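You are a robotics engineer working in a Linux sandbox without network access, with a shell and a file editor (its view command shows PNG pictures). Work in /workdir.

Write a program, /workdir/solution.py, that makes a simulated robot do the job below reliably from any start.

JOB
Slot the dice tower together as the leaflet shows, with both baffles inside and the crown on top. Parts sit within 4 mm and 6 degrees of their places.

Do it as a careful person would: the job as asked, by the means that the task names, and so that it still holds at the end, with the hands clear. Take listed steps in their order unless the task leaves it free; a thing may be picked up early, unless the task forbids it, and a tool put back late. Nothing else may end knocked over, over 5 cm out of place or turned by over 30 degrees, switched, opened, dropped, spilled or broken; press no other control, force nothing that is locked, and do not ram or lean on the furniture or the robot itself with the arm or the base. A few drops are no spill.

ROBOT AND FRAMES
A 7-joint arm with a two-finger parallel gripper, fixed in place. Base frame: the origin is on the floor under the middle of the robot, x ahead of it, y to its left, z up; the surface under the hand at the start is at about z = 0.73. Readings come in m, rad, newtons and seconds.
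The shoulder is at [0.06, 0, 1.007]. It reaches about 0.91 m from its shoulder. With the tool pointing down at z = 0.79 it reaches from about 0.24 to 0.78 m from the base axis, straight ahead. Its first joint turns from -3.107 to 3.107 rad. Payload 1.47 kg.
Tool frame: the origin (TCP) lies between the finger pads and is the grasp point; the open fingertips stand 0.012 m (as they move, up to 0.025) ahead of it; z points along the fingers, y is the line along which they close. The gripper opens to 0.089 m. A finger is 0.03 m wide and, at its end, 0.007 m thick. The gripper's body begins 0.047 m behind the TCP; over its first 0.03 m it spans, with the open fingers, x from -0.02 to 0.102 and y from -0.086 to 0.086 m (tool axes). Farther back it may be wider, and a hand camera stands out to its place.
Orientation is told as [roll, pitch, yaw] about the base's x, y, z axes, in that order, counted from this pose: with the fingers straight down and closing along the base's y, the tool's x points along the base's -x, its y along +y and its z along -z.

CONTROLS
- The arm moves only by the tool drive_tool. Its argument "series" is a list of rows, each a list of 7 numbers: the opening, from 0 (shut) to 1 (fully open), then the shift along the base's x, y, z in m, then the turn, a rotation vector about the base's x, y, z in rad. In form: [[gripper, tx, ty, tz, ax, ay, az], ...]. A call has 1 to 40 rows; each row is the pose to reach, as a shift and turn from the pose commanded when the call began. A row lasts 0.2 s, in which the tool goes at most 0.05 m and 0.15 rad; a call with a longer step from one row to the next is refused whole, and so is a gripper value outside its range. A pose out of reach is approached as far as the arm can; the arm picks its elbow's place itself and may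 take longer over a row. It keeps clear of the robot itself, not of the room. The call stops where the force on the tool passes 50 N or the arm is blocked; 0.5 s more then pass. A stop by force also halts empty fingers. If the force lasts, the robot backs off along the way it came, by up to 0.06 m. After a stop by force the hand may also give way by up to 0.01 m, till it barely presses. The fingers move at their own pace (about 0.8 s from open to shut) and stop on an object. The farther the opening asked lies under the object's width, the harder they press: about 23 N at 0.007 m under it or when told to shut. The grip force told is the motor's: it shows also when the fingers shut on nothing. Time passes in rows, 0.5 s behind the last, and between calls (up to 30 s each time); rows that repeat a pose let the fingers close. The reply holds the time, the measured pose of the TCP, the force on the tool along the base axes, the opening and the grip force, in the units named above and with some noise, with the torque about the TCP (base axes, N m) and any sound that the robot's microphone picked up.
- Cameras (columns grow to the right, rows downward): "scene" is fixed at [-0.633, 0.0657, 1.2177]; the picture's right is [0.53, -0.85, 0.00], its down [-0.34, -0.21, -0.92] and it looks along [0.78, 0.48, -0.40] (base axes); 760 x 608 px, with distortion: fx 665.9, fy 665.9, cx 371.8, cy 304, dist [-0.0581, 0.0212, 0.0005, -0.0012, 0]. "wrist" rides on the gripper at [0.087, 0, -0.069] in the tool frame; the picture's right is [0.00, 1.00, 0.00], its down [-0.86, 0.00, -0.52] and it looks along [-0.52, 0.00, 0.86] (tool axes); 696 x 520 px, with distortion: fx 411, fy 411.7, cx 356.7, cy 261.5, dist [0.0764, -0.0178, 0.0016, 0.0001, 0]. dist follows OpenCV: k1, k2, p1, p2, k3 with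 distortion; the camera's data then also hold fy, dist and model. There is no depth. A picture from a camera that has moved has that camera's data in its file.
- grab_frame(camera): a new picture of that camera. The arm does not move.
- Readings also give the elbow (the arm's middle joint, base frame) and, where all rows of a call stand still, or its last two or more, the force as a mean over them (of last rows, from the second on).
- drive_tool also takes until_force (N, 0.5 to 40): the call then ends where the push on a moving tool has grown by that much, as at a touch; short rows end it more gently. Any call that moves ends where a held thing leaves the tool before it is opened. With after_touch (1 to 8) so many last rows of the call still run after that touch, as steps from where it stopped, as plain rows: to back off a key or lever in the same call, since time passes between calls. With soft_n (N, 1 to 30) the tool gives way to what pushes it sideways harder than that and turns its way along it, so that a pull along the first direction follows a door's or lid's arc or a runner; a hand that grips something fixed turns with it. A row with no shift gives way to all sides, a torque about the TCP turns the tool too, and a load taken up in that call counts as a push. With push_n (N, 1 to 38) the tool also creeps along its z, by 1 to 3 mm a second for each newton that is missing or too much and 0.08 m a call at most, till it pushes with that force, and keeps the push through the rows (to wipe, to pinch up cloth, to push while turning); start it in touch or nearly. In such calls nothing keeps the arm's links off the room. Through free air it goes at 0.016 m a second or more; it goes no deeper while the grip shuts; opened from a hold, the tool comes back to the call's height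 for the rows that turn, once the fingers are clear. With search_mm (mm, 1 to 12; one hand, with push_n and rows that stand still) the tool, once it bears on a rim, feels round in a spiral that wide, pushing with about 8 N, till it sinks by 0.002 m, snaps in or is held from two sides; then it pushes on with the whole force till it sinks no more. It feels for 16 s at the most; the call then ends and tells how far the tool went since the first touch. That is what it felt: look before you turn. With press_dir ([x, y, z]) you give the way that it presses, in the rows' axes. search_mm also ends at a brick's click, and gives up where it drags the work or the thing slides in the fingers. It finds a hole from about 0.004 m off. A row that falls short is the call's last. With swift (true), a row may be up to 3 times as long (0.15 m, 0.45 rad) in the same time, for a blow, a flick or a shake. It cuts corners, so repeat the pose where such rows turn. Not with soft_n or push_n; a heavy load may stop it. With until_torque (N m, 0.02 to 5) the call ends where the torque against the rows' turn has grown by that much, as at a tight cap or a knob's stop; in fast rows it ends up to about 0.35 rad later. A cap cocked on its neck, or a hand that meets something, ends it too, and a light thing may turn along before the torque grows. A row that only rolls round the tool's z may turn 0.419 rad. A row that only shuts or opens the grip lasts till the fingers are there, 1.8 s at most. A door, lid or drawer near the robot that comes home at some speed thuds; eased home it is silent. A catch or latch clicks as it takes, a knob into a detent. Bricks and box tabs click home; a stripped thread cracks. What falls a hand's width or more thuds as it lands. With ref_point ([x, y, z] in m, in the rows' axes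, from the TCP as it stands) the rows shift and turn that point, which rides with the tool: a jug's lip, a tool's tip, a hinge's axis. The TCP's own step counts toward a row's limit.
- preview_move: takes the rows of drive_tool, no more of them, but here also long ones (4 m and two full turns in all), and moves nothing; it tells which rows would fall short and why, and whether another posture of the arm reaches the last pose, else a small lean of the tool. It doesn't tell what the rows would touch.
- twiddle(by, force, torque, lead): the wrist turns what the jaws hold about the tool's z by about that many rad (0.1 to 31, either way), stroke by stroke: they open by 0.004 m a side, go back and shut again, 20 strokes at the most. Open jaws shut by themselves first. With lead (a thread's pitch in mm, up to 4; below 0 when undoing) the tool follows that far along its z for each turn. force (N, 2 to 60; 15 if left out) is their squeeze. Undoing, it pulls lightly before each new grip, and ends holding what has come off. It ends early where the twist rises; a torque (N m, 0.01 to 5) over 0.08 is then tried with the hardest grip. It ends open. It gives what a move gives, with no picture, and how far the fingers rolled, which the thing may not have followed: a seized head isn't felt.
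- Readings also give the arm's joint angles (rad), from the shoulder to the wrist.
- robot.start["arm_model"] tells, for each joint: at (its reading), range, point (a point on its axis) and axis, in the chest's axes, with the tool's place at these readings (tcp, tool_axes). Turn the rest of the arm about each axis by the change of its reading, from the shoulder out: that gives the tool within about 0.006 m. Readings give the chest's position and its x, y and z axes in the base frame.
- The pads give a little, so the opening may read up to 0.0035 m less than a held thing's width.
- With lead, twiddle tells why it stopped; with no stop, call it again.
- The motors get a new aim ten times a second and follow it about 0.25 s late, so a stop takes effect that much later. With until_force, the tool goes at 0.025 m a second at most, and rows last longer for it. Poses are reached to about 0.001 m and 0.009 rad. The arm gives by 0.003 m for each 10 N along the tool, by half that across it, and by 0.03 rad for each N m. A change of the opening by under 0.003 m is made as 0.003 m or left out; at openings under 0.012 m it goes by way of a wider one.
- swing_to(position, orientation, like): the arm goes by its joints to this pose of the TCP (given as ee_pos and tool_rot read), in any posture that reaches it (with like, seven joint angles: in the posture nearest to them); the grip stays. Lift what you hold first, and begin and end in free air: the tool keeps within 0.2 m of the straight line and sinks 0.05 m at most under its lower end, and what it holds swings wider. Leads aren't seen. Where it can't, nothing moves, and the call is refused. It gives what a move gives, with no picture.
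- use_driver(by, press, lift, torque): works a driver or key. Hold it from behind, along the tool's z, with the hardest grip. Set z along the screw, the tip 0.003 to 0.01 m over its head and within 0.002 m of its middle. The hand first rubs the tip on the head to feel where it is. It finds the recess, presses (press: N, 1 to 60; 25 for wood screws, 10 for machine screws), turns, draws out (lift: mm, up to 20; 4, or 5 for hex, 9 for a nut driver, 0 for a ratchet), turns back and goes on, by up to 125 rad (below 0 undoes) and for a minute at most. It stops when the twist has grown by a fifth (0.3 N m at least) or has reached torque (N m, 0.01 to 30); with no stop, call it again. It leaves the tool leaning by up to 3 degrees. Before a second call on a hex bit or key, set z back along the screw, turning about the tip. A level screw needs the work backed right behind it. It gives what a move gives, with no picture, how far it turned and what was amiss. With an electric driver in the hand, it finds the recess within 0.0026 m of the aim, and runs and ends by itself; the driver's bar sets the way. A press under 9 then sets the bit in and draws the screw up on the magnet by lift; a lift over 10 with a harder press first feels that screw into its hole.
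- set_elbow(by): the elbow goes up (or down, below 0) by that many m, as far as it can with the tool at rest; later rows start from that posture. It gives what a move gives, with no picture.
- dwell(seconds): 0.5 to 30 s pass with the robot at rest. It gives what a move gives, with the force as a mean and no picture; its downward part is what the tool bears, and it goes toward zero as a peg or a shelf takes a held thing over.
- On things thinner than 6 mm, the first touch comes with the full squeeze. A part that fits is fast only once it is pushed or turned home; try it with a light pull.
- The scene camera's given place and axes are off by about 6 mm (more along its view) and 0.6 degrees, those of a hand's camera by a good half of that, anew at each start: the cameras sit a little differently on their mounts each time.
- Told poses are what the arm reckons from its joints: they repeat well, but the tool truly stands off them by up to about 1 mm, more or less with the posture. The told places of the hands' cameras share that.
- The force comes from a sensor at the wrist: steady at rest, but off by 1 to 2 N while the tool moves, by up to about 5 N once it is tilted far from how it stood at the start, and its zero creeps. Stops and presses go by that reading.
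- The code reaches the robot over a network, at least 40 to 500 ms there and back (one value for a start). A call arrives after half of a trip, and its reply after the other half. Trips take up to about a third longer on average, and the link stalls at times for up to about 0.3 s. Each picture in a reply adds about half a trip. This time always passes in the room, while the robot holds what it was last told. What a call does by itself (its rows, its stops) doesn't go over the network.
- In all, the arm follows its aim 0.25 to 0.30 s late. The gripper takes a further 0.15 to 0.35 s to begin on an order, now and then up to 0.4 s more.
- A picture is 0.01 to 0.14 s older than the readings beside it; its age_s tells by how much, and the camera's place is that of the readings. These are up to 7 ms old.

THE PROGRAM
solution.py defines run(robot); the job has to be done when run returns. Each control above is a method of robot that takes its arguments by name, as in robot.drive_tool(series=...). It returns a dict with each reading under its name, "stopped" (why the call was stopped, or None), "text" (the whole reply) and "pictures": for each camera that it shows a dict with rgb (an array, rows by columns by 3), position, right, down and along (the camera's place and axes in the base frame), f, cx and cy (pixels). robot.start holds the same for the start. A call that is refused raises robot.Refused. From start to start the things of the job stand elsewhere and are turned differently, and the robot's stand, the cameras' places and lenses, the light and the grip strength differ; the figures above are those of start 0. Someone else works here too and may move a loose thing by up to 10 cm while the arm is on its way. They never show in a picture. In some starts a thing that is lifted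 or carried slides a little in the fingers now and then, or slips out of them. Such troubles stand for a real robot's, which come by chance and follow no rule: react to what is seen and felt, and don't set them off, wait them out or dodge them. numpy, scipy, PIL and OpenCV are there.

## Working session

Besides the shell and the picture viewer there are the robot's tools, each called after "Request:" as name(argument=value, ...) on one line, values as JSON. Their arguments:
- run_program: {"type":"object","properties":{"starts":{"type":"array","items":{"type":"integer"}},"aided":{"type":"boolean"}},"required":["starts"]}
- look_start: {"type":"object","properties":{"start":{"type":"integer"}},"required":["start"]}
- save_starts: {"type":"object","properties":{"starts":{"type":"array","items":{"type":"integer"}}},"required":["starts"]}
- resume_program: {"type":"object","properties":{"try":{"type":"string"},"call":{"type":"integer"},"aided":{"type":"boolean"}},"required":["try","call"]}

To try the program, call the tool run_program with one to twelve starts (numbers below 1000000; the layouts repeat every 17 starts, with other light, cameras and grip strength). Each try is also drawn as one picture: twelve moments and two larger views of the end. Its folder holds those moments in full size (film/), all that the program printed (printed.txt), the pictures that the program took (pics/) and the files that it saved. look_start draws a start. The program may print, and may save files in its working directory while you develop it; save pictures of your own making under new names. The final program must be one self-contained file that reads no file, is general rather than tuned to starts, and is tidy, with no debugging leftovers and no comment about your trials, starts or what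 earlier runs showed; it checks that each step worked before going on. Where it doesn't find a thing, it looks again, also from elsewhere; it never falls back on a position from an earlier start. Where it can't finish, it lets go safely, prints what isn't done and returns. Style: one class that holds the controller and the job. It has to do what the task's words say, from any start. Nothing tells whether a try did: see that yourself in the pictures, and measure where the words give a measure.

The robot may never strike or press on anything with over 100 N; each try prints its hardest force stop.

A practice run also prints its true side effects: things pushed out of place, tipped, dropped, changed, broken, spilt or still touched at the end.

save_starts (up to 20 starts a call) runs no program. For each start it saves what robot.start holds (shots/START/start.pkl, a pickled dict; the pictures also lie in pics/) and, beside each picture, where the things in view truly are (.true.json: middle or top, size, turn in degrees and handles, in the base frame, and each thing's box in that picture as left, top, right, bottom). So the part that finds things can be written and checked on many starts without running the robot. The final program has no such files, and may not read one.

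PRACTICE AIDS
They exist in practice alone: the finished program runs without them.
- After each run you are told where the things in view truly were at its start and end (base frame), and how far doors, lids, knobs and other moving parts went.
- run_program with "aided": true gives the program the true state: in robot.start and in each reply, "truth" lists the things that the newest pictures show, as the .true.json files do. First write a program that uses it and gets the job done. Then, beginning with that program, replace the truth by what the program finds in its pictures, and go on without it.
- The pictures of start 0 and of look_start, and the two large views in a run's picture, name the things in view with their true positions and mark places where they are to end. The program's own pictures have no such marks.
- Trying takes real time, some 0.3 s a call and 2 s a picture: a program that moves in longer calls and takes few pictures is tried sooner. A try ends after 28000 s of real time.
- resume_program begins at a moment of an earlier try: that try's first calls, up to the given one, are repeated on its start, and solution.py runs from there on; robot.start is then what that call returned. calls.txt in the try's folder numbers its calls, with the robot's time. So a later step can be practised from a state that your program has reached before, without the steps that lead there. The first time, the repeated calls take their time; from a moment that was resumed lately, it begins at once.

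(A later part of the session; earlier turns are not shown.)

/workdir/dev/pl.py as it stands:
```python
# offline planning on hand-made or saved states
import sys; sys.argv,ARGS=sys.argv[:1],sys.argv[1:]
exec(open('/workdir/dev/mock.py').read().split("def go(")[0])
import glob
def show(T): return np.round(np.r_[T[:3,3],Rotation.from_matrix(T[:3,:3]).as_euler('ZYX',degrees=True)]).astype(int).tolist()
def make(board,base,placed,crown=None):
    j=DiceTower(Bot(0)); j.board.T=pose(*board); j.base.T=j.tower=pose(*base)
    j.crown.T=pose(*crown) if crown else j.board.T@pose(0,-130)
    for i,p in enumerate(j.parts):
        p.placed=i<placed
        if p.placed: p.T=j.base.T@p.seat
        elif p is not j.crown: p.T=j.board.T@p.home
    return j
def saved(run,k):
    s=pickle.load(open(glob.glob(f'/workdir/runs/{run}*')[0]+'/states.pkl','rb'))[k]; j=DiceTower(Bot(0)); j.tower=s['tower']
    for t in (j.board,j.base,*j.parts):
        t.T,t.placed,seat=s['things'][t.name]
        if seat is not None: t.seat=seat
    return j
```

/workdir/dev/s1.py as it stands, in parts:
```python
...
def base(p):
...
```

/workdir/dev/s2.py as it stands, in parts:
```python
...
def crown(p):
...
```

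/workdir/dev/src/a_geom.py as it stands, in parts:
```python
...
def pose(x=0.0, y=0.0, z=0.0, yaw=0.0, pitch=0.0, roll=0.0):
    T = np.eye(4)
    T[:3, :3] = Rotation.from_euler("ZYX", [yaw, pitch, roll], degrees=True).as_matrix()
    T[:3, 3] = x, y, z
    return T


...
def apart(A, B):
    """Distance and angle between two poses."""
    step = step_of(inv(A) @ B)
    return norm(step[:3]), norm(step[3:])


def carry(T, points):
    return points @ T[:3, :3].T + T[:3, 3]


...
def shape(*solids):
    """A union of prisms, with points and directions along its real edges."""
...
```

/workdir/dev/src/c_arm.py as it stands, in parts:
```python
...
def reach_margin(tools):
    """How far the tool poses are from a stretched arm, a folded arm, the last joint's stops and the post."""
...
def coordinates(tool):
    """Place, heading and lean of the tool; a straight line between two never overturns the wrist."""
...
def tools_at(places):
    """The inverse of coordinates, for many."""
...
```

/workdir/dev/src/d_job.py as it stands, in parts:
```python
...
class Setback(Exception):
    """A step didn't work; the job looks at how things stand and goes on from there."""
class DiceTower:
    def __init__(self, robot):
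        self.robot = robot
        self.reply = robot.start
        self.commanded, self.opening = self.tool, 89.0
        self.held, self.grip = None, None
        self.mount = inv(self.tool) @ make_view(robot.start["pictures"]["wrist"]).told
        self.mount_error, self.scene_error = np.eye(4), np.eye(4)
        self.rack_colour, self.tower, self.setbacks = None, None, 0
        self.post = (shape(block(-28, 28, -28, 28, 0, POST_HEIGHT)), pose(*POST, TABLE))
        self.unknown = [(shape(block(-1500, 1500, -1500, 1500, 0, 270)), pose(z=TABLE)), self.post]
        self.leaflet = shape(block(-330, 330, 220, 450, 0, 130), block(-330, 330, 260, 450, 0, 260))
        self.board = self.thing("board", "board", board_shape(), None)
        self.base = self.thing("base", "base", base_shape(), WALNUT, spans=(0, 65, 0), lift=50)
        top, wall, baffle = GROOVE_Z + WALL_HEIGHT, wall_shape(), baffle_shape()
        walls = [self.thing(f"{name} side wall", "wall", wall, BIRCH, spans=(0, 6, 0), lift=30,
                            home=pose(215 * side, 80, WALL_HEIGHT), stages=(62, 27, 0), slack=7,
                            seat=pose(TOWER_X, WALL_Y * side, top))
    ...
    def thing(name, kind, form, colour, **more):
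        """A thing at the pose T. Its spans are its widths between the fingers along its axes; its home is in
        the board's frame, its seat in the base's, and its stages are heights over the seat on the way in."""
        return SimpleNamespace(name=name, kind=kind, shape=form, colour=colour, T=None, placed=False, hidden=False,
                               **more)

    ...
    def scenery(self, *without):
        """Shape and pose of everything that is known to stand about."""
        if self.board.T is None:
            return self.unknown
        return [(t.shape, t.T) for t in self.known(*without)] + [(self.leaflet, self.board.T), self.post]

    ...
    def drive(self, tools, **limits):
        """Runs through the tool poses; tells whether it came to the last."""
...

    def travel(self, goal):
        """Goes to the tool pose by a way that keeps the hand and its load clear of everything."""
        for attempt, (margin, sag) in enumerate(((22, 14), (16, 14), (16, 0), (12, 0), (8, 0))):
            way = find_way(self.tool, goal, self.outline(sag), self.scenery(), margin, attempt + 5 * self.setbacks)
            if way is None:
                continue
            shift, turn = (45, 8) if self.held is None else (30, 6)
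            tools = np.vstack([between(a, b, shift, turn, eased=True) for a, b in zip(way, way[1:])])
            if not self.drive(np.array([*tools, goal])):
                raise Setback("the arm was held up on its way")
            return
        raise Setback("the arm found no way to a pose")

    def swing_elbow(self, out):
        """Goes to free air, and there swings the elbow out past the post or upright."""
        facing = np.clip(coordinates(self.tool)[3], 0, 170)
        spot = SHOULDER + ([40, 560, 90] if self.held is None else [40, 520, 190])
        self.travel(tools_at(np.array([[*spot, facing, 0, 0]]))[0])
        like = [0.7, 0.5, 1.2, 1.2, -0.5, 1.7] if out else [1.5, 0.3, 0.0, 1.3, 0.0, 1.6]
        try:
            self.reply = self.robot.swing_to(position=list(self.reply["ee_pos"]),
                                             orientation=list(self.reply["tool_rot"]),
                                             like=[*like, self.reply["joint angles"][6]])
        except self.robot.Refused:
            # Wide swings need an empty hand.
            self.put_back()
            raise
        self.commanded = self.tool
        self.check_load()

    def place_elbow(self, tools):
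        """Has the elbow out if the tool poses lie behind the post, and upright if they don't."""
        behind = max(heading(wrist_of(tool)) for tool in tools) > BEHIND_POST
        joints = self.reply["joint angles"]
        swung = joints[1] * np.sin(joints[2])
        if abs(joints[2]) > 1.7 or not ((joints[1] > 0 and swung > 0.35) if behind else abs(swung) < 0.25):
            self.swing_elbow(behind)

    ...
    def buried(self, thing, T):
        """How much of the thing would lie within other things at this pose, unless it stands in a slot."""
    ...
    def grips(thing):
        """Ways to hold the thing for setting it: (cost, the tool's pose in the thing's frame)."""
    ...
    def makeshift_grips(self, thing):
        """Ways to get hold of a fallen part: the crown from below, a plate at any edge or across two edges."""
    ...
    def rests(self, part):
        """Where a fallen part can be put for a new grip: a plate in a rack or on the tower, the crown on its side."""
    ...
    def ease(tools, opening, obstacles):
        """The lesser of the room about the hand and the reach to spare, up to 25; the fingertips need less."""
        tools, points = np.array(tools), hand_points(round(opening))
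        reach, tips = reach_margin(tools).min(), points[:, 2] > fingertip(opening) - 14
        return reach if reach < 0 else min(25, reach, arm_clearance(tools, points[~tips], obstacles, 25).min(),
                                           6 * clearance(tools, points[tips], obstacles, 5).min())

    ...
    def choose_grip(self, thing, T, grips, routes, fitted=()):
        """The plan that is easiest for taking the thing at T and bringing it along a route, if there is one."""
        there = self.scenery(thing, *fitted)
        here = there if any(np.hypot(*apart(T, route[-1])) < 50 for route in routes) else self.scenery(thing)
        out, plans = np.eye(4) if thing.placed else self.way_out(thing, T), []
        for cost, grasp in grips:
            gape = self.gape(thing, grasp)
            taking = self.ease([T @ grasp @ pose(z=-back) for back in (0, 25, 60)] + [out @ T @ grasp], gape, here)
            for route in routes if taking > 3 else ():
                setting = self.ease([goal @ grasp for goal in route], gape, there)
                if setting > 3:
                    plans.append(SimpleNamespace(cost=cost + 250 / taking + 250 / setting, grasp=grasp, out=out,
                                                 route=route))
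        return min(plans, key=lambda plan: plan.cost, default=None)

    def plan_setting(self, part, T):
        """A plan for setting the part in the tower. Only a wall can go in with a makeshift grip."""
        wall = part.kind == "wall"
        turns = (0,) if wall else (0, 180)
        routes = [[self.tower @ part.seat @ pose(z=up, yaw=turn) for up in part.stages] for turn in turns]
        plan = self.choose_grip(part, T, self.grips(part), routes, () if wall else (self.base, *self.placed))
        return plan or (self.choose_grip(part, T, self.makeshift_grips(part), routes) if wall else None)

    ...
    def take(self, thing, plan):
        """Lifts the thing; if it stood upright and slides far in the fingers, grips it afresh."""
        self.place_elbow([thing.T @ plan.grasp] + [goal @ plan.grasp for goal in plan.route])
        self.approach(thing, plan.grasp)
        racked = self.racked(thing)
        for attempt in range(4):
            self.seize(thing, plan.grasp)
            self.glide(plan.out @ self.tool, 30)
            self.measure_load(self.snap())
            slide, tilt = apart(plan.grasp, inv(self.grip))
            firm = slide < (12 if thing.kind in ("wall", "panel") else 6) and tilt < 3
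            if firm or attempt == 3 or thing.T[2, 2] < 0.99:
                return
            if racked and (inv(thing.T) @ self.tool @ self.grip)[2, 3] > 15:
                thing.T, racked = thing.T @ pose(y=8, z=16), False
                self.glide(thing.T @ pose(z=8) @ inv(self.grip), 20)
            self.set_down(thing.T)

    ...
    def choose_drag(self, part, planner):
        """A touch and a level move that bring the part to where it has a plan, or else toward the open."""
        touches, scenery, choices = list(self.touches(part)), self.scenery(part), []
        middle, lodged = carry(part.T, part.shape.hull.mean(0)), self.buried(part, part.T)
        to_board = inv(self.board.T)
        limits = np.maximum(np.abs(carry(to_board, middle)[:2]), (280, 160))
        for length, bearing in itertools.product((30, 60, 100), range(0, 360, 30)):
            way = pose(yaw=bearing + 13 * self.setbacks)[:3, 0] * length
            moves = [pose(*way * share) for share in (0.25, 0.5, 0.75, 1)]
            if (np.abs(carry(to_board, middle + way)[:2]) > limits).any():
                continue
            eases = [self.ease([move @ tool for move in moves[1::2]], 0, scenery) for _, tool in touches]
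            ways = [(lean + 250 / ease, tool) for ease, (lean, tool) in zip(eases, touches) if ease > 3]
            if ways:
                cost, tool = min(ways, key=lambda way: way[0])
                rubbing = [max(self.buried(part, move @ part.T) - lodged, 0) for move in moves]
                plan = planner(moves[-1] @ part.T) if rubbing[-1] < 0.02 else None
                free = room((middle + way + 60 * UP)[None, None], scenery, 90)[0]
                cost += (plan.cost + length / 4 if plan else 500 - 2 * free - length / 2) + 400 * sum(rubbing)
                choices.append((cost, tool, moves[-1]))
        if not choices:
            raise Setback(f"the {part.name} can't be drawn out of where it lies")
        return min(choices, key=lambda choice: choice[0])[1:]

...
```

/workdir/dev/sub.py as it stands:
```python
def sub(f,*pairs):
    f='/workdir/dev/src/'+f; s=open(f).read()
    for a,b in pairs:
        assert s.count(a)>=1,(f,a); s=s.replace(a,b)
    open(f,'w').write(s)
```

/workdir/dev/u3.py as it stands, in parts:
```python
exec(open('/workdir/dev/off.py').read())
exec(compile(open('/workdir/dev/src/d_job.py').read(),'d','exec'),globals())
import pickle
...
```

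```bash
cd /workdir/runs; n=$(grep -n "held up" 039_start81/log.txt | head -1 | cut -d: -f1); sed -n "$((n-22)),$((n+6))p" 039_start81/log.txt | cut -c1-260; echo ======; n=$(grep -n "held up" 039_start83/log.txt | head -1 | cut -d: -f1); sed -n "$((n-10)),$((n+3))p" 039_start83/log.txt | cut -c1-300
```

```text
  #340 t1048 30  [34.3 445.7 1026.1] F[0.7 -0.1 1.2] w88.8 J[1.2 -0.1 0.4 2.0 0.1 1.3 2.1] sw-13  
  #342 t1054 25  [8.9 516.1 1034.7] F[1.0 -0.7 1.7] w88.3 J[1.2 0.1 0.5 1.7 -0.1 1.3 -0.0] sw17  
  #343 t1060 25  [-14.7 582.9 1042.7] F[0.8 -0.3 1.2] w88.3 J[1.2 0.5 0.6 1.3 -0.3 1.5 -2.0] sw47  
   truth [('dice tower ', -45, 901, 863, 3.0, 0)]
  #345 t1064 12  [100.7 560.2 1097.5] F[1.0 -0.5 0.9] w88.3 J[1.1 0.3 0.5 1.3 -0.2 1.6 -1.4] sw29  
  #346 t1066 swing_to  [101.3 560.6 1097.8] F[1.1 -0.6 0.8] w88.3 J[0.8 0.5 1.0 1.2 -0.4 1.6 -1.2] sw70  
  #347 t1069 13  [-205.7 575.1 1035.8] F[0.9 -0.4 1.5] w88.3 J[1.2 0.8 1.1 1.1 -0.3 1.4 -1.2] sw91  
    hand_eye [-0.58, 1.06, 2.41, 0.26, 0.07, -0.25]
    fit461 survey board v[105 106 107 108 109] share 0.69 n 1274 step [-0.59 0.04 1.73 -0.01 -0.02 0.01]
     guess base fit462.. 56 58 28 23 -> [21.3, 620.4, 740.6, -179.3, 0.0, -0.0]
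     guess crown fit470.. 82 82 55 82 32 31 32 -> [9.2, 456.6, 739.9, 26.4, -0.0, -0.0]
  #349 t1082 11  [-41.5 579.0 914.4] F[1.0 -0.3 1.6] w88.3 J[1.0 0.7 1.0 1.6 -0.7 1.2 -1.6] sw113  
  #351 t1089 27  [4.4 499.6 924.6] F[0.8 -0.3 1.1] w88.3 J[0.7 0.1 1.0 2.1 -0.2 0.9 0.1] sw34  
  #353 t1096 28  [145.1 558.6 1005.2] F[0.7 -0.7 1.2] w88.3 J[0.9 0.3 0.6 1.6 -0.1 1.3 2.0] sw40  
    hand_eye [-0.16, -0.28, 2.74, 0.11, 0.01, -0.31]
    fit484 survey board v[105 106 107 108 109 110 111 112] share 0.64 n 1707 step [-0.05 0.05 -0.25 0.0 -0.02 0.04]
     guess base fit485.. 55 55 25 27 -> [21.3, 620.4, 740.0, -179.3, -0.1, -0.0]
     guess crown fit493.. 80 80 51 80 29 26 29 -> [9.4, 456.7, 739.4, 26.4, 0.0, 0.4]
     guess blue end panel fit507.. 15 -> None
  #355 t1120 28  [-9.2 518.9 1010.9] F[1.6 -0.5 1.3] w88.8 J[0.5 0.0 1.1 2.0 0.3 1.0 -0.4] sw7  
  #356 t1126 28  [-151.9 483.0 1015.8] F[1.1 -0.7 1.4] w88.3 J[0.9 -0.2 1.0 2.2 0.8 0.8 -2.6] sw-45 stopped in row 25: the arm was blocked (arm near the robot's body); the commanded pose is now the measured one stopped in row 25: the arm was blocked (arm near 
     NOT ARRIVED [-2.42, -1.74, -0.92, 0.29, -0.39, 3.21]
!! SETBACK the arm was held up on its way
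> regroup cpu 207
> put_back cpu 207
  #357 t1127 3  [-151.8 483.0 1015.8] F[1.1 -0.4 1.4] w88.3 J[0.9 -0.2 1.0 2.2 0.8 0.8 -2.6] sw-45  
  #358 t1130 12  [-127.6 469.0 1057.1] F[0.8 -0.1 1.0] w88.3 J[0.9 -0.3 0.8 2.1 0.9 1.0 -2.6] sw-68  
  #359 t1135 19  [100.2 560.1 1096.9] F[1.1 -0.8 1.6] w88.3 J[0.9 0.4 0.8 1.2 -0.3 1.6 -1.3] sw49  
  #360 t1137 swing_to  [99.9 559.6 1096.2] F[1.0 -0.5 0.9] w88.3 J[1.4 0.3 0.1 1.3 -0.0 1.6 -1.4] sw4  
======
> survey cpu 372
  #551 t1688 3  [99.5 560.6 1096.9] F[1.4 0.5 0.2] w88.8 J[1.4 0.3 0.1 1.3 -0.0 1.6 -0.2] sw4  
  #552 t1693 23  [278.3 460.0 1032.3] F[1.8 0.3 0.0] w88.8 J[1.3 0.0 -0.1 1.9 -0.2 1.2 1.2] sw0  
   truth [('blue end pa', 157, 502, 867, 165.0, 0), ('slotted sid', 113, 473, 856, 165.0, 0), ('tower crown', 142, 340, 755, -1.0, 180)]
  #554 t1698 16  [40.2 445.5 1166.0] F[0.9 0.1 0.0] w88.8 J[1.8 0.3 0.0 1.1 -0.3 2.1 2.5] sw-1  
  #556 t1701 13  [110.5 350.0 1027.4] F[1.3 0.3 0.3] w88.8 J[1.6 -0.4 -0.1 2.3 -0.0 1.3 1.8] sw20  
  #558 t1707 25  [75.8 376.3 1035.8] F[0.9 0.5 0.6] w88.8 J[2.0 -0.4 -0.4 2.2 -0.2 1.3 -0.2] sw53  
  #559 t1713 25  [42.4 401.1 1044.6] F[1.3 0.8 0.2] w88.8 J[2.5 -0.4 -0.7 2.1 -0.3 1.3 -2.2] sw76  
  #561 t1716 9  [-100.8 453.6 1038.4] F[-0.8 -0.5 0.6] w88.8 J[2.5 0.2 -0.8 1.6 0.4 1.6 -2.3] sw-39 stopped in row 8: the arm was blocked (arm near the robot's body); the commanded pose is now the measured one stopped in row 8: the arm was blocked (arm near the robot's body); the commanded pose is n
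     NOT ARRIVED [-5.8, -16.04, -3.12, -0.01, -3.22, -1.64]
!! SETBACK the arm was held up on its way
> regroup cpu 373
> put_back cpu 373
  #562 t1717 3  [-98.8 454.4 1039.0] F[0.0 0.8 0.2] w88.8 J[2.5 0.2 -0.8 1.6 0.4 1.6 -2.3] sw-40  
```

```bash
cd /workdir/runs; grep -n "stopped" 039_start81/log.txt | cut -c1-300 | head; n=$(grep -n "DROP(blue" 039_start81/log.txt | head -1 | cut -d: -f1); sed -n "$((n-3)),$((n+8))p" 039_start81/log.txt | cut -c1-300; cd ../dev; cat > u8.py <<'E'
exec(open('/workdir/dev/pl.py').read())
j=saved('039_start73',-1); p=j.parts[3]; print(show(p.T), show(j.base.T), show(j.crown.T), show(j.board.T))
routes=[[pose(z=35)@T,T] for T in j.rests(p) if j.plan_setting(p,T)]; grips=j.makeshift_grips(p); print(len(routes))
mid=carry(inv(j.board.T)@p.T,p.shape.hull.mean(0)); print(mid)
for y in (-30,-60,-100,-130,-160,-175,-200):
    out=[]
    for x in (-125,-115,-105,-95,-80):
        T=j.board.T@pose(x-mid[0],y-mid[1])@inv(j.board.T)@p.T
        pl=j.choose_grip(p,T,grips,routes); out.append('%4.0f'%pl.cost if pl else '   -'); out[-1]+='(%.2f)'%j.buried(p,T)
    print(y,*out,flush=True)
E
OMP_NUM_THREADS=1 timeout 500 python3 u8.py
```

```text
452:  #270 t856 3  [-105.5 504.4 767.2] F[-0.1 0.5 1.5] w42.4 J[1.0 0.6 0.8 2.2 -1.0 0.4 0.6] sw129 stopped in row 3: the force on the tool passed its limit at 50 N (the readings are from after the stop); the commanded pose is now the measured one stopped in row 3: the force on the tool passed its l
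592:  #356 t1126 28  [-151.9 483.0 1015.8] F[1.1 -0.7 1.4] w88.3 J[0.9 -0.2 1.0 2.2 0.8 0.8 -2.6] sw-45 stopped in row 25: the arm was blocked (arm near the robot's body); the commanded pose is now the measured one stopped in row 25: the arm was blocked (arm near the robot's body); the commanded pos
   truth [('blue end pa', -208, 606, 863, 0.0, 0)]
     load fit452.. 72 60 51 45 35 35 33 38 76 change [0.2, -0.2, 2.2, 0.1, -0.1, -0.1] centre [-208.0, 606.0, 863.0]
  #329 t1016 21  [49.5 591.4 1186.3] F[0.5 -0.4 0.2] w6.0 J[1.1 0.7 1.4 0.8 -0.9 1.9 0.3] sw58  
DROP(blue [43, -4, 380])
  #330 t1018 4  [49.6 591.3 1186.4] F[0.8 -0.4 0.9] w14.8 J[1.1 0.7 1.4 0.8 -0.9 1.9 0.3] sw58  
  #331 t1020 3  [49.5 591.3 1186.5] F[0.8 -0.4 1.0] w0.0 J[1.1 0.7 1.4 0.8 -0.9 1.9 0.3] sw58  
!! SETBACK the blue end panel slipped out of the fingers
> regroup cpu 177
> put_back cpu 177
  #332 t1022 3  [49.6 591.3 1186.5] F[0.7 -0.4 0.9] w9.9 J[1.1 0.7 1.4 0.8 -0.9 1.9 0.3] sw58  
  #333 t1024 6  [99.8 559.3 1097.1] F[1.2 -0.5 0.9] w9.9 J[0.7 0.8 1.5 1.2 -0.8 1.8 0.4] sw119  
  #334 t1026 swing_to  [99.8 558.8 1097.9] F[1.2 -0.5 1.2] w9.9 J[1.2 0.3 0.3 1.3 -0.1 1.6 -0.0] sw20  
[-79, 500, 741, -93, -1, 91] [77, 621, 739, 160, 0, 0] [19, 482, 739, 85, 0, 0] [59, 582, 739, 0, 0, 0]
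0
[-117.81528551  -83.53827184    2.99777054]
-30    -(0.00)    -(0.00)    -(0.00)    -(0.07)    -(0.08)
-60    -(0.00)    -(0.00)    -(0.03)    -(0.10)    -(0.15)
-100    -(0.00)    -(0.00)    -(0.13)    -(0.12)    -(0.21)
-130    -(0.00)    -(0.00)    -(0.10)    -(0.07)    -(0.18)
-160    -(0.00)    -(0.01)    -(0.01)    -(0.08)    -(0.10)
-175    -(0.00)    -(0.01)    -(0.02)    -(0.04)    -(0.10)
-200    -(0.00)    -(0.00)    -(0.00)    -(0.00)    -(0.00)
```

```bash
cd /workdir/dev; cat > u9.py <<'E'
exec(open('/workdir/dev/pl.py').read())
j=saved('039_start73',-1); p=j.parts[3]
print([ (q.name,q.placed,show(q.T)) for q in j.parts]); print(show(j.tower), show(p.seat))
R=j.rests(p); print(len(R))
for T in R[:6]:
    pl=j.plan_setting(p,T); print(show(T), pl and pl.cost)
for turn in (0,180):
  for c,g in j.grips(p):
    tools=np.array([j.tower@p.seat@pose(z=up,yaw=turn)@g for up in p.stages])
    print(turn,c,reach_margin(tools).round(), j.ease(tools,16,j.scenery(p,j.base,*j.placed)))
E
OMP_NUM_THREADS=1 timeout 500 python3 u9.py; cd ../runs; sed -n 440,462p 039_start81/log.txt | cut -c1-220; grep -n "  base \[" 039_start73/log.txt | cut -c1-100 | awk 'NR%3==0' | head -14;  grep -n "plan cost" 039_start73/log.txt | cut -c1-200
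```

```text
[('first side wall', True, [142, 639, 960, 160, 0, 0]), ('second side wall', True, [115, 566, 960, 160, 0, 0]), ('upper baffle', True, [157, 593, 900, -110, 0, -54]), ('lower baffle', np.False_, [-79, 500, 741, -93, -1, 91]), ('blue end panel', np.False_, [-159, 592, 924, 90, 0, 0]), ('red end panel', np.False_, [272, 594, 873, 90, 0, 0]), ('crown', np.False_, [19, 482, 739, 85, 0, 0])]
[76, 621, 738, 160, 0, 0] [-26, 0, 111, -90, 0, -55]
24
[275, 482, 781, 90, 0, 0] None
[275, 482, 781, -90, 0, 0] None
[-155, 479, 781, 90, 0, 0] None
[-155, 479, 781, -90, 0, 0] None
[94, 626, 963, -140, 0, 90] None
[94, 626, 963, 40, 0, -90] None
0 0 [-22.  -9.  18.] -22.38531402686806
0 30 [-27. -14.  13.] -27.037012214705783
0 30 [-18.  -5.  23.] -17.754335802419746
0 0 [-22.  -9.  18.] -22.38531402686806
0 30 [-27. -14.  13.] -27.037012214705783
0 30 [-18.  -5.  23.] -17.754335802419746
180 0 [-22.  -9.  18.] -22.38531402686806
180 30 [-18.  -5.  23.] -17.754335802419746
180 30 [-27. -14.  13.] -27.037012214705783
180 0 [-22.  -9.  18.] -22.38531402686806
180 30 [-18.  -5.  23.] -17.754335802419746
180 30 [-27. -14.  13.] -27.037012214705783
> take lower baffle cpu 161
     plan cost 64 grasp [6.0, 23.6, -21.0, 165.0, 0.0, -90.0] tool [-106.0, 505.0, 765.0, 113.0, 14.0, 6.0] -> [57.0, 616.0, 987.0, 121.0, 13.0, 8.0] out [0.0, 0.0, 30.0]
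  #262 t840 8  [99.8 559.8 1097.4] F[0.3 0.1 0.7] w88.8 J[1.2 0.3 0.4 1.3 -0.1 1.6 0.4] sw21  
  #263 t842 swing_to  [100.0 559.5 1097.7] F[0.0 0.4 0.2] w88.8 J[0.8 0.5 1.1 1.2 -0.5 1.6 0.6] sw75  
  #264 t844 3  [100.0 559.6 1097.8] F[0.1 -0.1 0.6] w50.8 J[0.8 0.5 1.1 1.2 -0.5 1.6 0.6] sw75  
  #265 t848 14  [-99.9 488.5 827.0] F[0.5 0.2 0.6] w50.8 J[0.8 0.5 1.1 2.2 -0.8 0.5 0.5] sw119  
    fit389 approach lower ba v[86] share 0.57 n 103 step [0.31 -0.83 -0.49 -0.01 -0.02 -0.31]
  #267 t850 3  [-99.5 490.2 819.6] F[0.3 0.1 0.8] w50.8 J[0.8 0.5 1.0 2.2 -0.9 0.5 0.5] sw119  
  #268 t853 12 5 [-104.3 502.9 770.9] F[0.3 -0.2 1.0] w50.8 J[1.0 0.6 0.8 2.2 -1.0 0.4 0.6] sw127  
     arrived [0.17, 0.16, 0.04, -0.13, 0.1, 0.17]
  #269 t855 6 5 [-105.2 504.0 765.5] F[1.1 -0.4 3.0] w51.2 J[1.0 0.6 0.8 2.2 -1.0 0.4 0.7] sw128  
     arrived [0.05, -0.27, -1.39, -0.0, 0.04, 0.11]
  #270 t856 3  [-105.5 504.4 767.2] F[-0.1 0.5 1.5] w42.4 J[1.0 0.6 0.8 2.2 -1.0 0.4 0.6] sw129 stopped in row 3: the force on the tool passed its limit at 50 N (the readings are from after the stop); the commanded pose 
     NOT ARRIVED [0.95, -0.28, -2.34, 0.4, -0.26, -0.15]
  #271 t859 10  [-104.8 504.1 797.2] F[0.6 0.1 0.7] w42.4 J[0.9 0.6 0.9 2.2 -0.9 0.5 0.6] sw126  
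   truth [('slotted sid', 78, 582, 856, -179.0, 0), ('yellow baff', -106, 508, 773, -67.0, 90), ('yellow baff', 89, 621, 887, -179.0, 55)]
   truth [('yellow baff', -106, 508, 773, -65.0, 90)]
     load fit390.. 63 62 45 39 31 27 30 24 48 change [-0.3, -2.2, -0.3, 0.3, -0.5, 0.1] centre [-108.0, 509.0, 772.0]
  #274 t867 22  [57.4 616.3 1023.5] F[0.6 0.2 0.6] w42.4 J[0.6 0.6 1.3 1.5 -0.6 1.2 -0.2] sw119  
   truth [('yellow baff', 55, 620, 999, -19.0, 90)]
   truth [('yellow baff', 54, 620, 999, -19.0, 90)]
     load fit399.. 71 69 32 33 18 8 14 15 66 change [-0.4, 0.6, 0.1, -0.2, -0.7, -0.6] centre [54.0, 621.0, 998.0]
> set_down cpu 163
128:      base [74.4, 607.9, 738.9, 166.6, -0.0, -0.0]
265:      base [74.3, 608.4, 738.4, 166.4, -0.0, -0.0]
439:      base [74.5, 608.1, 739.2, 166.5, 0.0, -0.1]
577:      base [74.4, 607.8, 740.0, 166.4, 0.1, -0.0]
667:      base [77.3, 621.6, 738.8, 160.2, -0.0, -0.1]
799:      base [77.4, 621.2, 739.4, 160.1, 0.1, -0.2]
885:      base [77.5, 621.5, 739.2, 160.1, 0.0, -0.0]
40:     plan cost 20 grasp [-58.0, 0.0, 52.0, -0.0, 0.0, 180.0] tool [-1.0, 637.0, 791.0, 0.0, -0.0, 0.0] -> [130.0, 594.0, 790.0, 166.0, 0.0, 0.0] out [0.0, 0.0, 50.0]
76:     plan cost 44 grasp [0.0, 0.0, -20.8, -0.0, -16.0, 180.0] tool [271.0, 663.0, 928.0, 0.0, 0.0, -16.0] -> [137.0, 633.0, 940.0, 167.0, 4.0, 16.0] out [0.0, -0.0, 30.0]
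133:     plan cost 69 grasp [0.0, 0.0, -14.8, 180.0, -16.0, 180.0] tool [-159.0, 661.0, 933.0, 180.0, 0.0, 16.0] -> [119.0, 557.0, 946.0, -13.0, -4.0, -16.0] out [0.0, -0.0, 30.0]
188:     plan cost 62 grasp [0.0, 0.0, 3.0, 180.0, 0.0, 180.0] tool [272.0, 482.0, 783.0, -90.0, 0.0, -1.0] -> [158.0, 588.0, 900.0, 76.0, 13.0, 54.0] out [-1.0, -0.0, 30.0]
271:     plan cost 29 grasp [0.0, 0.0, 3.0, 180.0, 0.0, 180.0] tool [250.0, 487.0, 799.0, 115.0, 0.0, -1.0] -> [158.0, 588.0, 899.0, 76.0, 13.0, 54.0] out [-0.0, -0.0, 30.0]
333:     plan cost 57 grasp [0.0, 0.0, 3.0, 180.0, 0.0, 180.0] tool [-157.0, 479.0, 783.0, 270.0, 0.0, 0.0] -> [97.0, 602.0, 851.0, 257.0, -13.0, -54.0] out [0.0, -0.0, 30.0]
```

```bash
cd /workdir/runs; sed -n 522,543p 039_start73/log.txt | cut -c1-200; echo; sed -n 597,613p 039_start73/log.txt | cut -c1-200; echo; for r in 013 014 022 025 035 036; do for d in ${r}_start*; do python3 - "$d" <<'E'
import sys,re
d=sys.argv[1]
try: L=open(d+'/log.txt').read().split('\n')
except Exception:
    try: s=open(d+'/printed.txt').read()
    except Exception: s=''
    m=re.findall(r"Setback: (.*where it was)",s)
    if m: print(d,'printed',m)
    sys.exit()
n=0
for l in L:
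    if l.startswith('> set_part'): n+=1
    if 'SETBACK' in l and 'where it was' in l: print(d,n,l[11:])
E
done; done
```

```text
> drag lower baffle cpu 300
  #313 t1113 8  [99.5 559.9 1096.6] F[-0.1 0.5 0.3] w88.4 J[1.4 0.3 0.1 1.3 -0.0 1.6 0.7] sw4  
  #314 t1115 swing_to  [99.9 560.1 1096.8] F[-0.2 0.3 0.0] w88.4 J[0.8 0.5 1.0 1.2 -0.4 1.6 0.9] sw64  
  #315 t1117 3  [99.7 560.1 1096.6] F[-0.1 0.3 -0.1] w0.0 J[0.8 0.5 1.0 1.2 -0.4 1.6 0.9] sw64  
  #316 t1122 21  [12.8 522.9 953.7] F[-0.1 0.2 0.4] w0.0 J[0.6 0.6 1.4 1.8 -0.6 1.3 -0.7] sw131  
  #317 t1127 21  [-68.6 488.7 820.7] F[0.2 0.4 0.1] w0.0 J[0.7 1.0 1.4 2.0 -1.1 1.2 -2.0] sw205  
  #318 t1130 13 4 [-68.1 488.3 776.5] F[0.1 0.2 0.3] w0.0 J[0.7 1.0 1.3 2.0 -1.1 1.1 -2.0] sw208  
     arrived [0.29, 0.01, -0.28, -0.0, 0.23, 0.13]
  #319 t1133 9 4 [-68.8 489.0 769.1] F[0.0 -0.1 0.6] w0.0 J[0.7 1.0 1.3 2.0 -1.2 1.1 -2.0] sw207 stopped in row 8: the force on the tool changed by as much as was asked; the commanded pose now lies on
     NOT ARRIVED [-0.28, 0.82, -3.88, 0.29, -0.17, 0.07]
  #320 t1138 21  [-60.9 547.3 769.0] F[-0.2 -3.8 7.1] w0.0 J[0.9 1.1 1.2 1.8 -1.1 1.1 -2.1] sw187  
     arrived [1.18, 0.25, 0.1, -0.11, 0.17, -0.17]
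  #321 t1140 8  [-59.7 548.0 788.3] F[-0.3 0.6 0.0] w0.0 J[0.8 1.1 1.2 1.8 -1.1 1.2 -2.1] sw185  
     arrived [-0.9, -1.05, 2.92, 0.06, -0.17, 0.12]
> examine lower baffle cpu 300
  #322 t1144 14  [-70.6 541.1 890.3] F[0.5 0.4 0.2] w0.0 J[0.8 0.9 1.3 1.7 -0.7 1.3 -1.5] sw165  
     arrived [-0.88, 0.08, 2.01, -0.1, -0.12, -0.02]
   truth [('yellow baff', -62, 543, 742, -61.0, 90)]
  #324 t1150 23  [-31.8 540.6 909.8] F[0.1 0.2 0.1] w0.0 J[0.9 0.6 1.0 1.7 -0.4 1.1 0.3] sw99  
  #325 t1155 23  [5.0 539.7 931.0] F[-0.2 0.3 0.4] w0.0 J[1.1 0.3 0.6 1.8 -0.2 1.1 2.0] sw48  
     guess lower baffle fit528.. 76 59 50 89 -> [-82.7, 544.2, 741.1, -91.8, -0.4, 91.8]
!! SETBACK the lower baffle can't be taken where it lies

> drag lower baffle cpu 348
  #356 t1274 8  [99.9 559.6 1096.8] F[0.1 0.2 0.0] w88.8 J[1.1 0.4 0.5 1.3 -0.2 1.6 0.8] sw30  
  #357 t1276 swing_to  [99.6 559.8 1097.2] F[0.0 0.6 0.3] w88.8 J[1.5 0.3 0.0 1.3 -0.0 1.6 0.7] sw3  
  #358 t1278 3  [99.5 559.9 1096.9] F[-0.1 0.4 0.2] w0.0 J[1.5 0.3 0.1 1.3 -0.0 1.6 0.7] sw3  
  #359 t1283 21  [16.2 551.1 953.4] F[0.1 0.8 0.5] w0.0 J[1.3 0.3 0.4 1.7 -0.1 1.1 -1.0] sw23  
  #360 t1288 21  [-62.0 543.6 821.0] F[0.2 0.6 0.5] w0.0 J[1.3 0.5 0.5 1.8 -0.3 0.9 -2.5] sw63  
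  #361 t1292 13 4 [-61.6 542.9 776.0] F[-0.3 0.8 0.5] w0.0 J[1.3 0.6 0.5 1.9 -0.4 0.8 -2.5] sw69  
     arrived [0.64, -0.32, -0.03, -0.0, 0.29, 0.13]
  #362 t1294 8 4 [-61.8 543.4 769.2] F[-0.4 0.5 0.3] w0.0 J[1.3 0.6 0.5 1.9 -0.4 0.8 -2.5] sw69 stopped in row 6: the force on the tool changed by as much as was asked; the commanded pose now lies on 
     NOT ARRIVED [0.18, -0.03, -4.23, -0.0, 0.29, 0.13]
  #363 t1301 35  [-70.0 643.0 764.2] F[0.0 0.6 0.4] w0.0 J[1.5 0.9 0.5 1.3 -0.4 1.0 -2.5] sw60  
     arrived [-0.1, -0.51, 5.0, -0.11, -0.4, -0.06]
  #364 t1304 9  [-69.8 642.9 791.7] F[-0.1 -0.1 -0.1] w0.0 J[1.4 0.9 0.5 1.3 -0.4 1.0 -2.5] sw59  
> examine lower baffle cpu 348
  #365 t1308 15  [-82.3 635.9 892.9] F[0.3 0.2 0.1] w0.0 J[1.5 0.8 0.5 1.1 -0.2 1.3 -1.9] sw41  
   truth [('dice tower ', 77, 621, 772, 160.0, 0), ('slotted sid', 115, 566, 856, 160.0, 0), ('slotted sid', 142, 639, 856, 160.0, 0), ('yellow baff', -68, 573, 742, 11.0, 90), ('yellow baff', 140, 59
  #367 t1314 23  [-44.6 634.8 913.1] F[-0.6 0.3 0.3] w0.0 J[1.7 0.7 0.1 1.2 0.0 1.3 -0.0] sw6  

014_start26 0 the base isn't where it was
014_start31 0 the base isn't where it was
022_start41 4 the base isn't where it was
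025_start67 0 the base isn't where it was
035_start79 0 the base isn't where it was
036_start85 printed ["the base isn't where it was"]
036_start87 printed ["the base isn't where it was"]
036_start96 printed ["the base isn't where it was"]
```

```bash
cd /workdir/runs; sed -n 507,519p 039_start84/log.txt | cut -c1-260; grep -h "robot's body" */log.txt | cut -c1-250 | awk '{$1="";$2="";print}' | sed 's/the commanded pose.*//' | tail -30
```

```text
     plan cost 36 grasp [15.0, -20.5, -21.0, -180.0, 0.0, 90.0] tool [20.0, 212.0, 763.0, 50.0, -14.0, -0.0] -> [99.0, 511.0, 983.0, 76.0, 0.0, 0.0] out [0.0, 0.0, 30.0]
  #302 t969 3  [165.6 574.5 1036.6] F[0.1 -0.5 -0.4] w50.7 J[1.5 0.5 -0.2 1.1 0.2 1.6 0.8] sw-14  
  #303 t975 21  [19.2 227.4 826.5] F[0.5 -0.6 0.0] w50.7 J[1.7 -0.4 0.0 2.8 0.0 0.9 0.8] sw-1  
    fit456 approach lower ba v[101] share 0.81 n 129 step [-0.55 1.05 0.38 -0.03 -0.0 -0.02]
  #305 t976 4  [20.6 225.7 818.8] F[0.3 -0.8 0.0] w50.7 J[1.7 -0.4 0.0 2.8 0.0 0.9 0.8] sw0  
  #306 t980 12 5 [20.2 213.6 768.8] F[0.7 -0.4 -0.1] w50.7 J[1.7 -0.2 0.0 2.9 0.1 0.7 0.8] sw-1  
     arrived [-0.31, -0.28, 0.21, -0.24, -0.29, -0.11]
  #307 t981 6 5 [20.4 213.7 767.9] F[0.8 -0.6 -0.6] w50.7 J[1.7 -0.2 0.0 2.9 0.1 0.7 0.8] sw-2  out of reach, approached as far as the arm can: row 4 (row 4: the arm would meet the robot's body; short by 0.004 m and 0.0 rad)
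     arrived [0.06, -0.33, -5.94, -0.24, -0.29, -0.11]
!! SETBACK the fingers didn't get the lower baffle
> regroup cpu 228
> put_back cpu 228
  #308 t983 3  [20.3 213.6 767.2] F[0.5 -0.5 -0.2] w60.9 J[1.7 -0.2 0.0 2.9 0.1 0.7 0.8] sw-2  
  21 [-157.2 379.2 933.8] F[0.2 -0.7 0.2] w18.0 J[3.0 -0.1 -0.9 2.2 -0.1 1.0 -2.1] sw23 out of reach, approached as far as the arm can: row 4 (row 4: the arm would meet the robot's body; short by 0.003 m and 0.07 rad)
  21 [-157.2 379.2 933.8] F[0.0 -0.5 -0.1] w18.0 J[3.0 -0.1 -0.9 2.2 -0.1 1.0 -2.1] sw23 out of reach, approached as far as the arm can: row 4 (row 4: the arm would meet the robot's body; short by 0.003 m and 0.087 rad)
  36 [-107.7 360.8 831.6] F[0.1 0.0 -0.5] w18.0 J[1.8 -0.0 0.3 2.5 0.0 0.7 -1.2] sw-1 out of reach, approached as far as the arm can: row 17 (row 17: the arm would meet the robot's body; short by 0.008 m and 0.122 rad)
  19 [-107.3 360.7 831.7] F[0.0 -0.1 -0.5] w18.0 J[1.8 -0.0 0.3 2.5 0.0 0.7 -1.2] sw-1 out of reach, approached as far as the arm can: row 2 (row 2: the arm would meet the robot's body; short by 0.003 m and 0.052 rad)
  19 [-107.3 360.7 831.6] F[0.0 -0.3 -0.4] w18.0 J[1.8 -0.0 0.3 2.5 0.0 0.7 -1.2] sw-1 out of reach, approached as far as the arm can: row 2 (row 2: the arm would meet the robot's body; short by 0.003 m and 0.052 rad)
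  19 [-107.4 360.7 831.6] F[0.1 -0.2 -0.4] w18.0 J[1.8 -0.0 0.3 2.5 0.0 0.7 -1.2] sw-1 out of reach, approached as far as the arm can: row 2 (row 2: the arm would meet the robot's body; short by 0.003 m and 0.052 rad)
  34 [-33.6 579.1 952.6] F[0.4 0.2 -0.4] w6.0 J[1.9 1.0 0.4 0.8 -1.0 2.1 0.6] sw16 stopped in row 32: the arm was blocked (arm near the robot's body); 
  30 [-66.5 557.7 992.1] F[0.0 0.3 -0.3] w6.0 J[1.9 1.0 0.7 0.7 -1.2 2.2 0.7] sw21 stopped in row 24: the arm was blocked (arm near the robot's body); 
  32 [-51.2 626.9 949.0] F[-0.2 0.3 -0.3] w6.1 J[1.9 1.3 0.8 0.5 -1.6 2.1 0.4] sw-0 stopped in row 30: the arm was blocked (arm near the robot's body); 
  31 [-50.1 629.8 956.2] F[-0.7 0.0 -1.0] w6.1 J[1.9 1.2 0.8 0.4 -1.6 2.1 0.5] sw-1 stopped in row 29: the arm was blocked (arm near the robot's body); 
  6 [-48.9 631.1 949.0] F[-0.7 -0.1 -1.0] w6.1 J[1.9 1.3 0.7 0.4 -1.5 2.1 0.4] sw-3 stopped in row 2: the arm was blocked (arm near the robot's body); 
  33 [16.2 476.9 911.3] F[-0.1 -0.5 -0.9] w5.9 J[-1.1 -0.4 3.0 1.8 -0.6 1.5 0.1] sw-11 out of reach, approached as far as the arm can: row 17 (row 17: the arm would meet the robot's body; short by 0.005 m and 0.07 rad)
  27 [-118.4 384.2 871.5] F[-0.1 -0.3 -1.0] w5.9 J[-0.6 0.0 2.6 2.4 -0.0 0.8 0.4] sw2 out of reach, approached as far as the arm can: row 20 (row 20: the arm would meet the robot's body; short by 0.015 m and 0.017 rad)
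  23 [2.6 480.5 925.3] F[-0.3 -0.5 -1.1] w5.9 J[-1.1 -0.4 3.1 1.7 -0.6 1.5 0.1] sw-7 out of reach, approached as far as the arm can: row 3 (row 3: the arm would meet the robot's body; short by 0.006 m and 0.0 rad)
  22 [2.4 481.6 926.7] F[-0.4 -0.6 -0.9] w5.9 J[-1.1 -0.4 3.1 1.7 -0.6 1.5 0.1] sw-7 out of reach, approached as far as the arm can: row 1 (row 1: the arm would meet the robot's body; short by 0.004 m and 0.0 rad)
  22 [1.1 484.1 927.8] F[0.0 -0.5 -1.0] w5.9 J[-1.1 -0.4 3.1 1.7 -0.6 1.5 0.1] sw-7 out of reach, approached as far as the arm can: row 1 (row 1: the arm would meet the robot's body; short by 0.004 m and 0.0 rad)
  27 [-118.2 384.3 872.1] F[-0.2 -0.2 -0.8] w5.9 J[-0.6 0.0 2.6 2.4 -0.0 0.8 0.4] sw3 out of reach, approached as far as the arm can: row 20 (row 20: the arm would meet the robot's body; short by 0.015 m and 0.017 rad)
  24 [1.6 523.3 1153.1] F[0.6 0.2 0.3] w88.8 J[0.8 -0.4 0.8 2.0 0.2 0.9 0.3] sw-81 stopped in row 21: the arm was blocked (arm near the robot's body); 
  33 [-28.4 558.5 967.2] F[0.1 -1.2 -0.2] w16.0 J[1.9 1.4 0.9 0.5 -2.1 2.5 0.4] sw-4 stopped in row 32: the arm was blocked (arm near the robot's body); 
  29 [-29.2 552.4 965.3] F[0.3 -1.2 -1.2] w15.6 J[1.9 1.4 0.8 0.6 -2.0 2.6 0.5] sw3 stopped in row 27: the arm was blocked (arm near the robot's body); 
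  28 [-25.1 553.0 967.8] F[-0.4 -0.6 -0.9] w16.0 J[1.9 1.3 0.8 0.7 -1.9 2.5 0.6] sw8 stopped in row 25: the arm was blocked (arm near the robot's body); 
  32 [-25.1 558.2 989.1] F[0.3 -0.8 -0.9] w16.0 J[1.9 1.3 0.9 0.6 -2.1 2.6 0.4] sw1 stopped in row 28: the arm was blocked (arm near the robot's body); 
  29 [-29.7 557.3 962.9] F[1.0 -0.6 -0.1] w16.0 J[1.9 1.4 0.9 0.5 -2.2 2.6 0.4] sw-7 stopped in row 29: the arm was blocked (arm near the robot's body); 
  28 [-151.9 483.0 1015.8] F[1.1 -0.7 1.4] w88.3 J[0.9 -0.2 1.0 2.2 0.8 0.8 -2.6] sw-45 stopped in row 25: the arm was blocked (arm near the robot's body); 
  9 [-100.8 453.6 1038.4] F[-0.8 -0.5 0.6] w88.8 J[2.5 0.2 -0.8 1.6 0.4 1.6 -2.3] sw-39 stopped in row 8: the arm was blocked (arm near the robot's body); 
  6 5 [30.5 224.9 764.7] F[0.6 -0.6 0.1] w50.7 J[1.3 -0.2 0.4 2.9 0.2 0.7 0.7] sw-21 out of reach, approached as far as the arm can: row 5 (row 5: the arm would meet the robot's body; short by 0.004 m and 0.0 rad)
  6 5 [20.4 213.7 767.9] F[0.8 -0.6 -0.6] w50.7 J[1.7 -0.2 0.0 2.9 0.1 0.7 0.8] sw-2 out of reach, approached as far as the arm can: row 4 (row 4: the arm would meet the robot's body; short by 0.004 m and 0.0 rad)
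  6 5 [30.3 224.3 765.3] F[0.7 -0.5 0.3] w50.7 J[1.6 -0.2 0.1 2.9 0.1 0.6 0.8] sw-5 out of reach, approached as far as the arm can: row 4 (row 4: the arm would meet the robot's body; short by 0.004 m and 0.0 rad)
  6 5 [29.4 224.9 764.2] F[0.8 -0.7 0.2] w50.7 J[1.6 -0.2 0.1 2.9 0.1 0.6 0.8] sw-5 out of reach, approached as far as the arm can: row 4 (row 4: the arm would meet the robot's body; short by 0.003 m and 0.0 rad)
  6 5 [29.7 223.9 764.5] F[0.3 -0.5 0.0] w50.7 J[1.6 -0.2 0.1 2.9 0.1 0.6 0.8] sw-5 out of reach, approached as far as the arm can: row 4 (row 4: the arm would meet the robot's body; short by 0.003 m and 0.0 rad)
```

View /workdir/runs/039_start84/film.png

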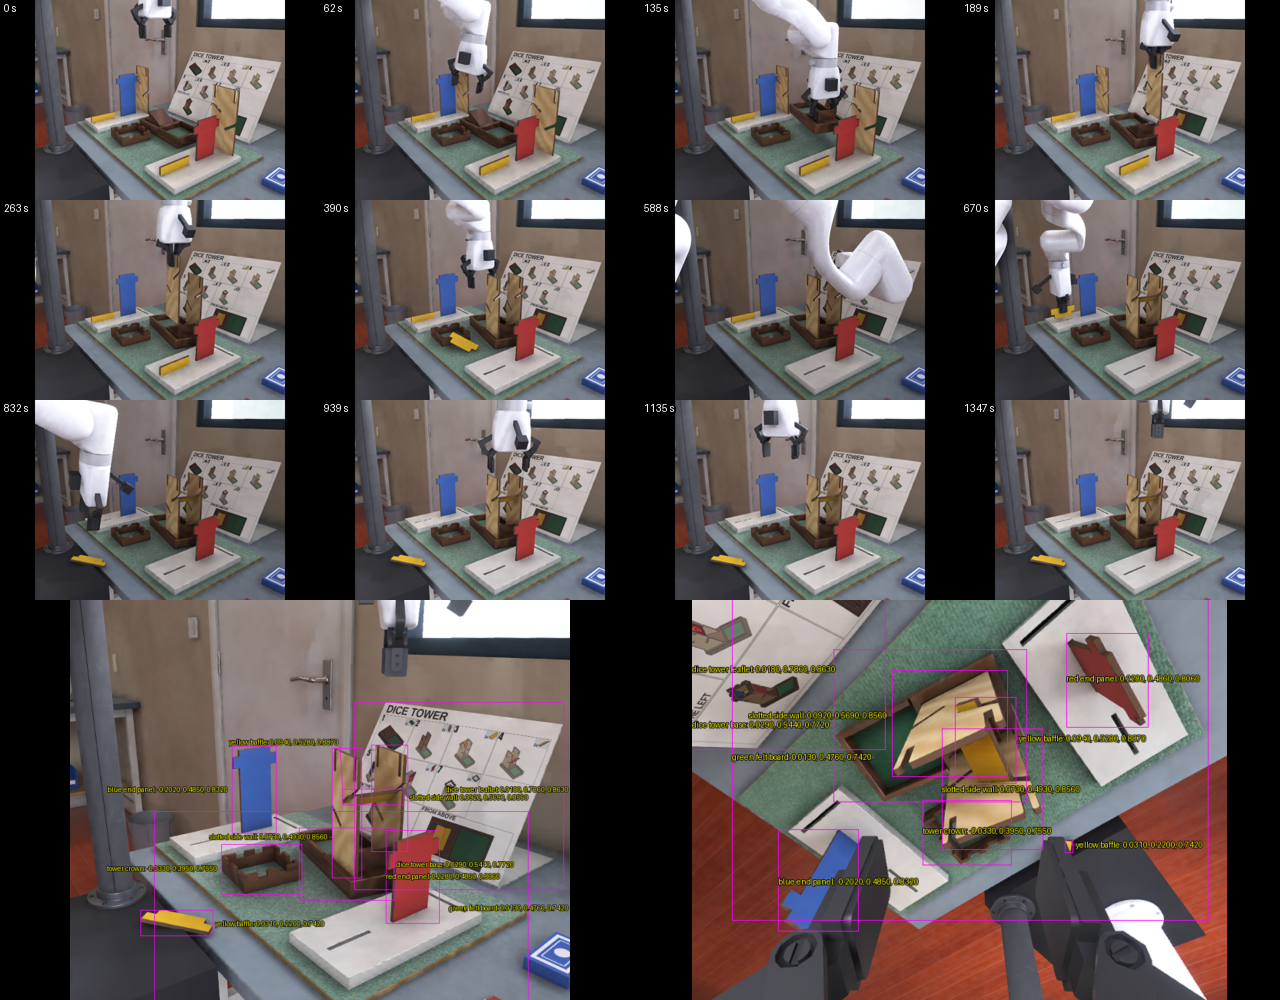

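```bash
cd /workdir/dev; python3 - <<'E'
from sub import sub
sub('d_job.py',
('''        self.rack_colour, self.tower, self.setbacks = None, None, 0
''','''        self.rack_colour, self.tower, self.setbacks, self.tried = None, None, 0, []
'''),
('''    def travel(self, goal):
        """Goes to the tool pose by a way that keeps the hand and its load clear of everything."""
''','''    def travel(self, goal, leeway=0):
        """Goes to the tool pose, or within the leeway of it, keeping the hand and its load clear of everything."""
'''),
('''            if not self.drive(np.array([*tools, goal])):
                raise Setback("the arm was held up on its way")
''','''            if not self.drive(np.array([*tools, goal])) and apart(self.tool, goal)[0] >= leeway:
                raise Setback("the arm was held up on its way")
'''),
('''        self.travel(tools_at(np.array([[*spot, facing, 0, 0]]))[0])
''','''        # With a joint at its stop the tool falls short; the swing frees that joint, too.
        self.travel(tools_at(np.array([[*spot, facing, 0, 0]]))[0], leeway=110)
'''),
('''            for route in routes if taking > 3 else ():
''','''            # A grip that has come to nothing twice gives way to others.
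            cost += 40 * max(sum(np.hypot(*apart(T @ grasp, tool)) < 20 for tool in self.tried) - 1, 0)
            for route in routes if taking > 3 else ():
'''),
('''        self.place_elbow([thing.T @ plan.grasp] + [goal @ plan.grasp for goal in plan.route])
''','''        self.tried.append(thing.T @ plan.grasp)
        self.place_elbow([thing.T @ plan.grasp] + [goal @ plan.grasp for goal in plan.route])
'''),
('+ 400 * sum(rubbing)','+ 2000 * sum(rubbing)'),
)
E
cat > /tmp/t.py <<'E'
exec(open('/workdir/dev/pl.py').read())
j=saved('039_start84',-1); p=j.parts[3]
routes=[[pose(z=35)@T,T] for T in j.rests(p) if j.plan_setting(p,T)]; grips=j.makeshift_grips(p)
j.tried=[pose(i*50,300,700) for i in range(12)]
for k in range(5):
    t=time.time(); pl=j.choose_grip(p,p.T,grips,routes); print(round(pl.cost),show(pl.grasp),coordinates(p.T@pl.grasp).round(),'%.1f s'%(time.time()-t)); j.tried.append(p.T@pl.grasp)
E
OMP_NUM_THREADS=1 python3 /tmp/t.py
```

```text
36 [15, -21, -21, -180, 0, 90] [ 20. 212. 763.  50. -13.  -0.] 1.1 s
36 [15, -21, -21, -180, 0, 90] [ 20. 212. 763.  50. -13.  -0.] 1.1 s
45 [0, -21, -21, 0, 0, -90] [ 30. 223. 760. 230. -13.  -0.] 1.1 s
45 [0, -21, -21, 0, 0, -90] [ 30. 223. 760. 230. -13.  -0.] 1.1 s
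46 [-9, -24, -21, -165, 0, 90] [ 36. 231. 762.  51.  -2. -10.] 1.1 s
```

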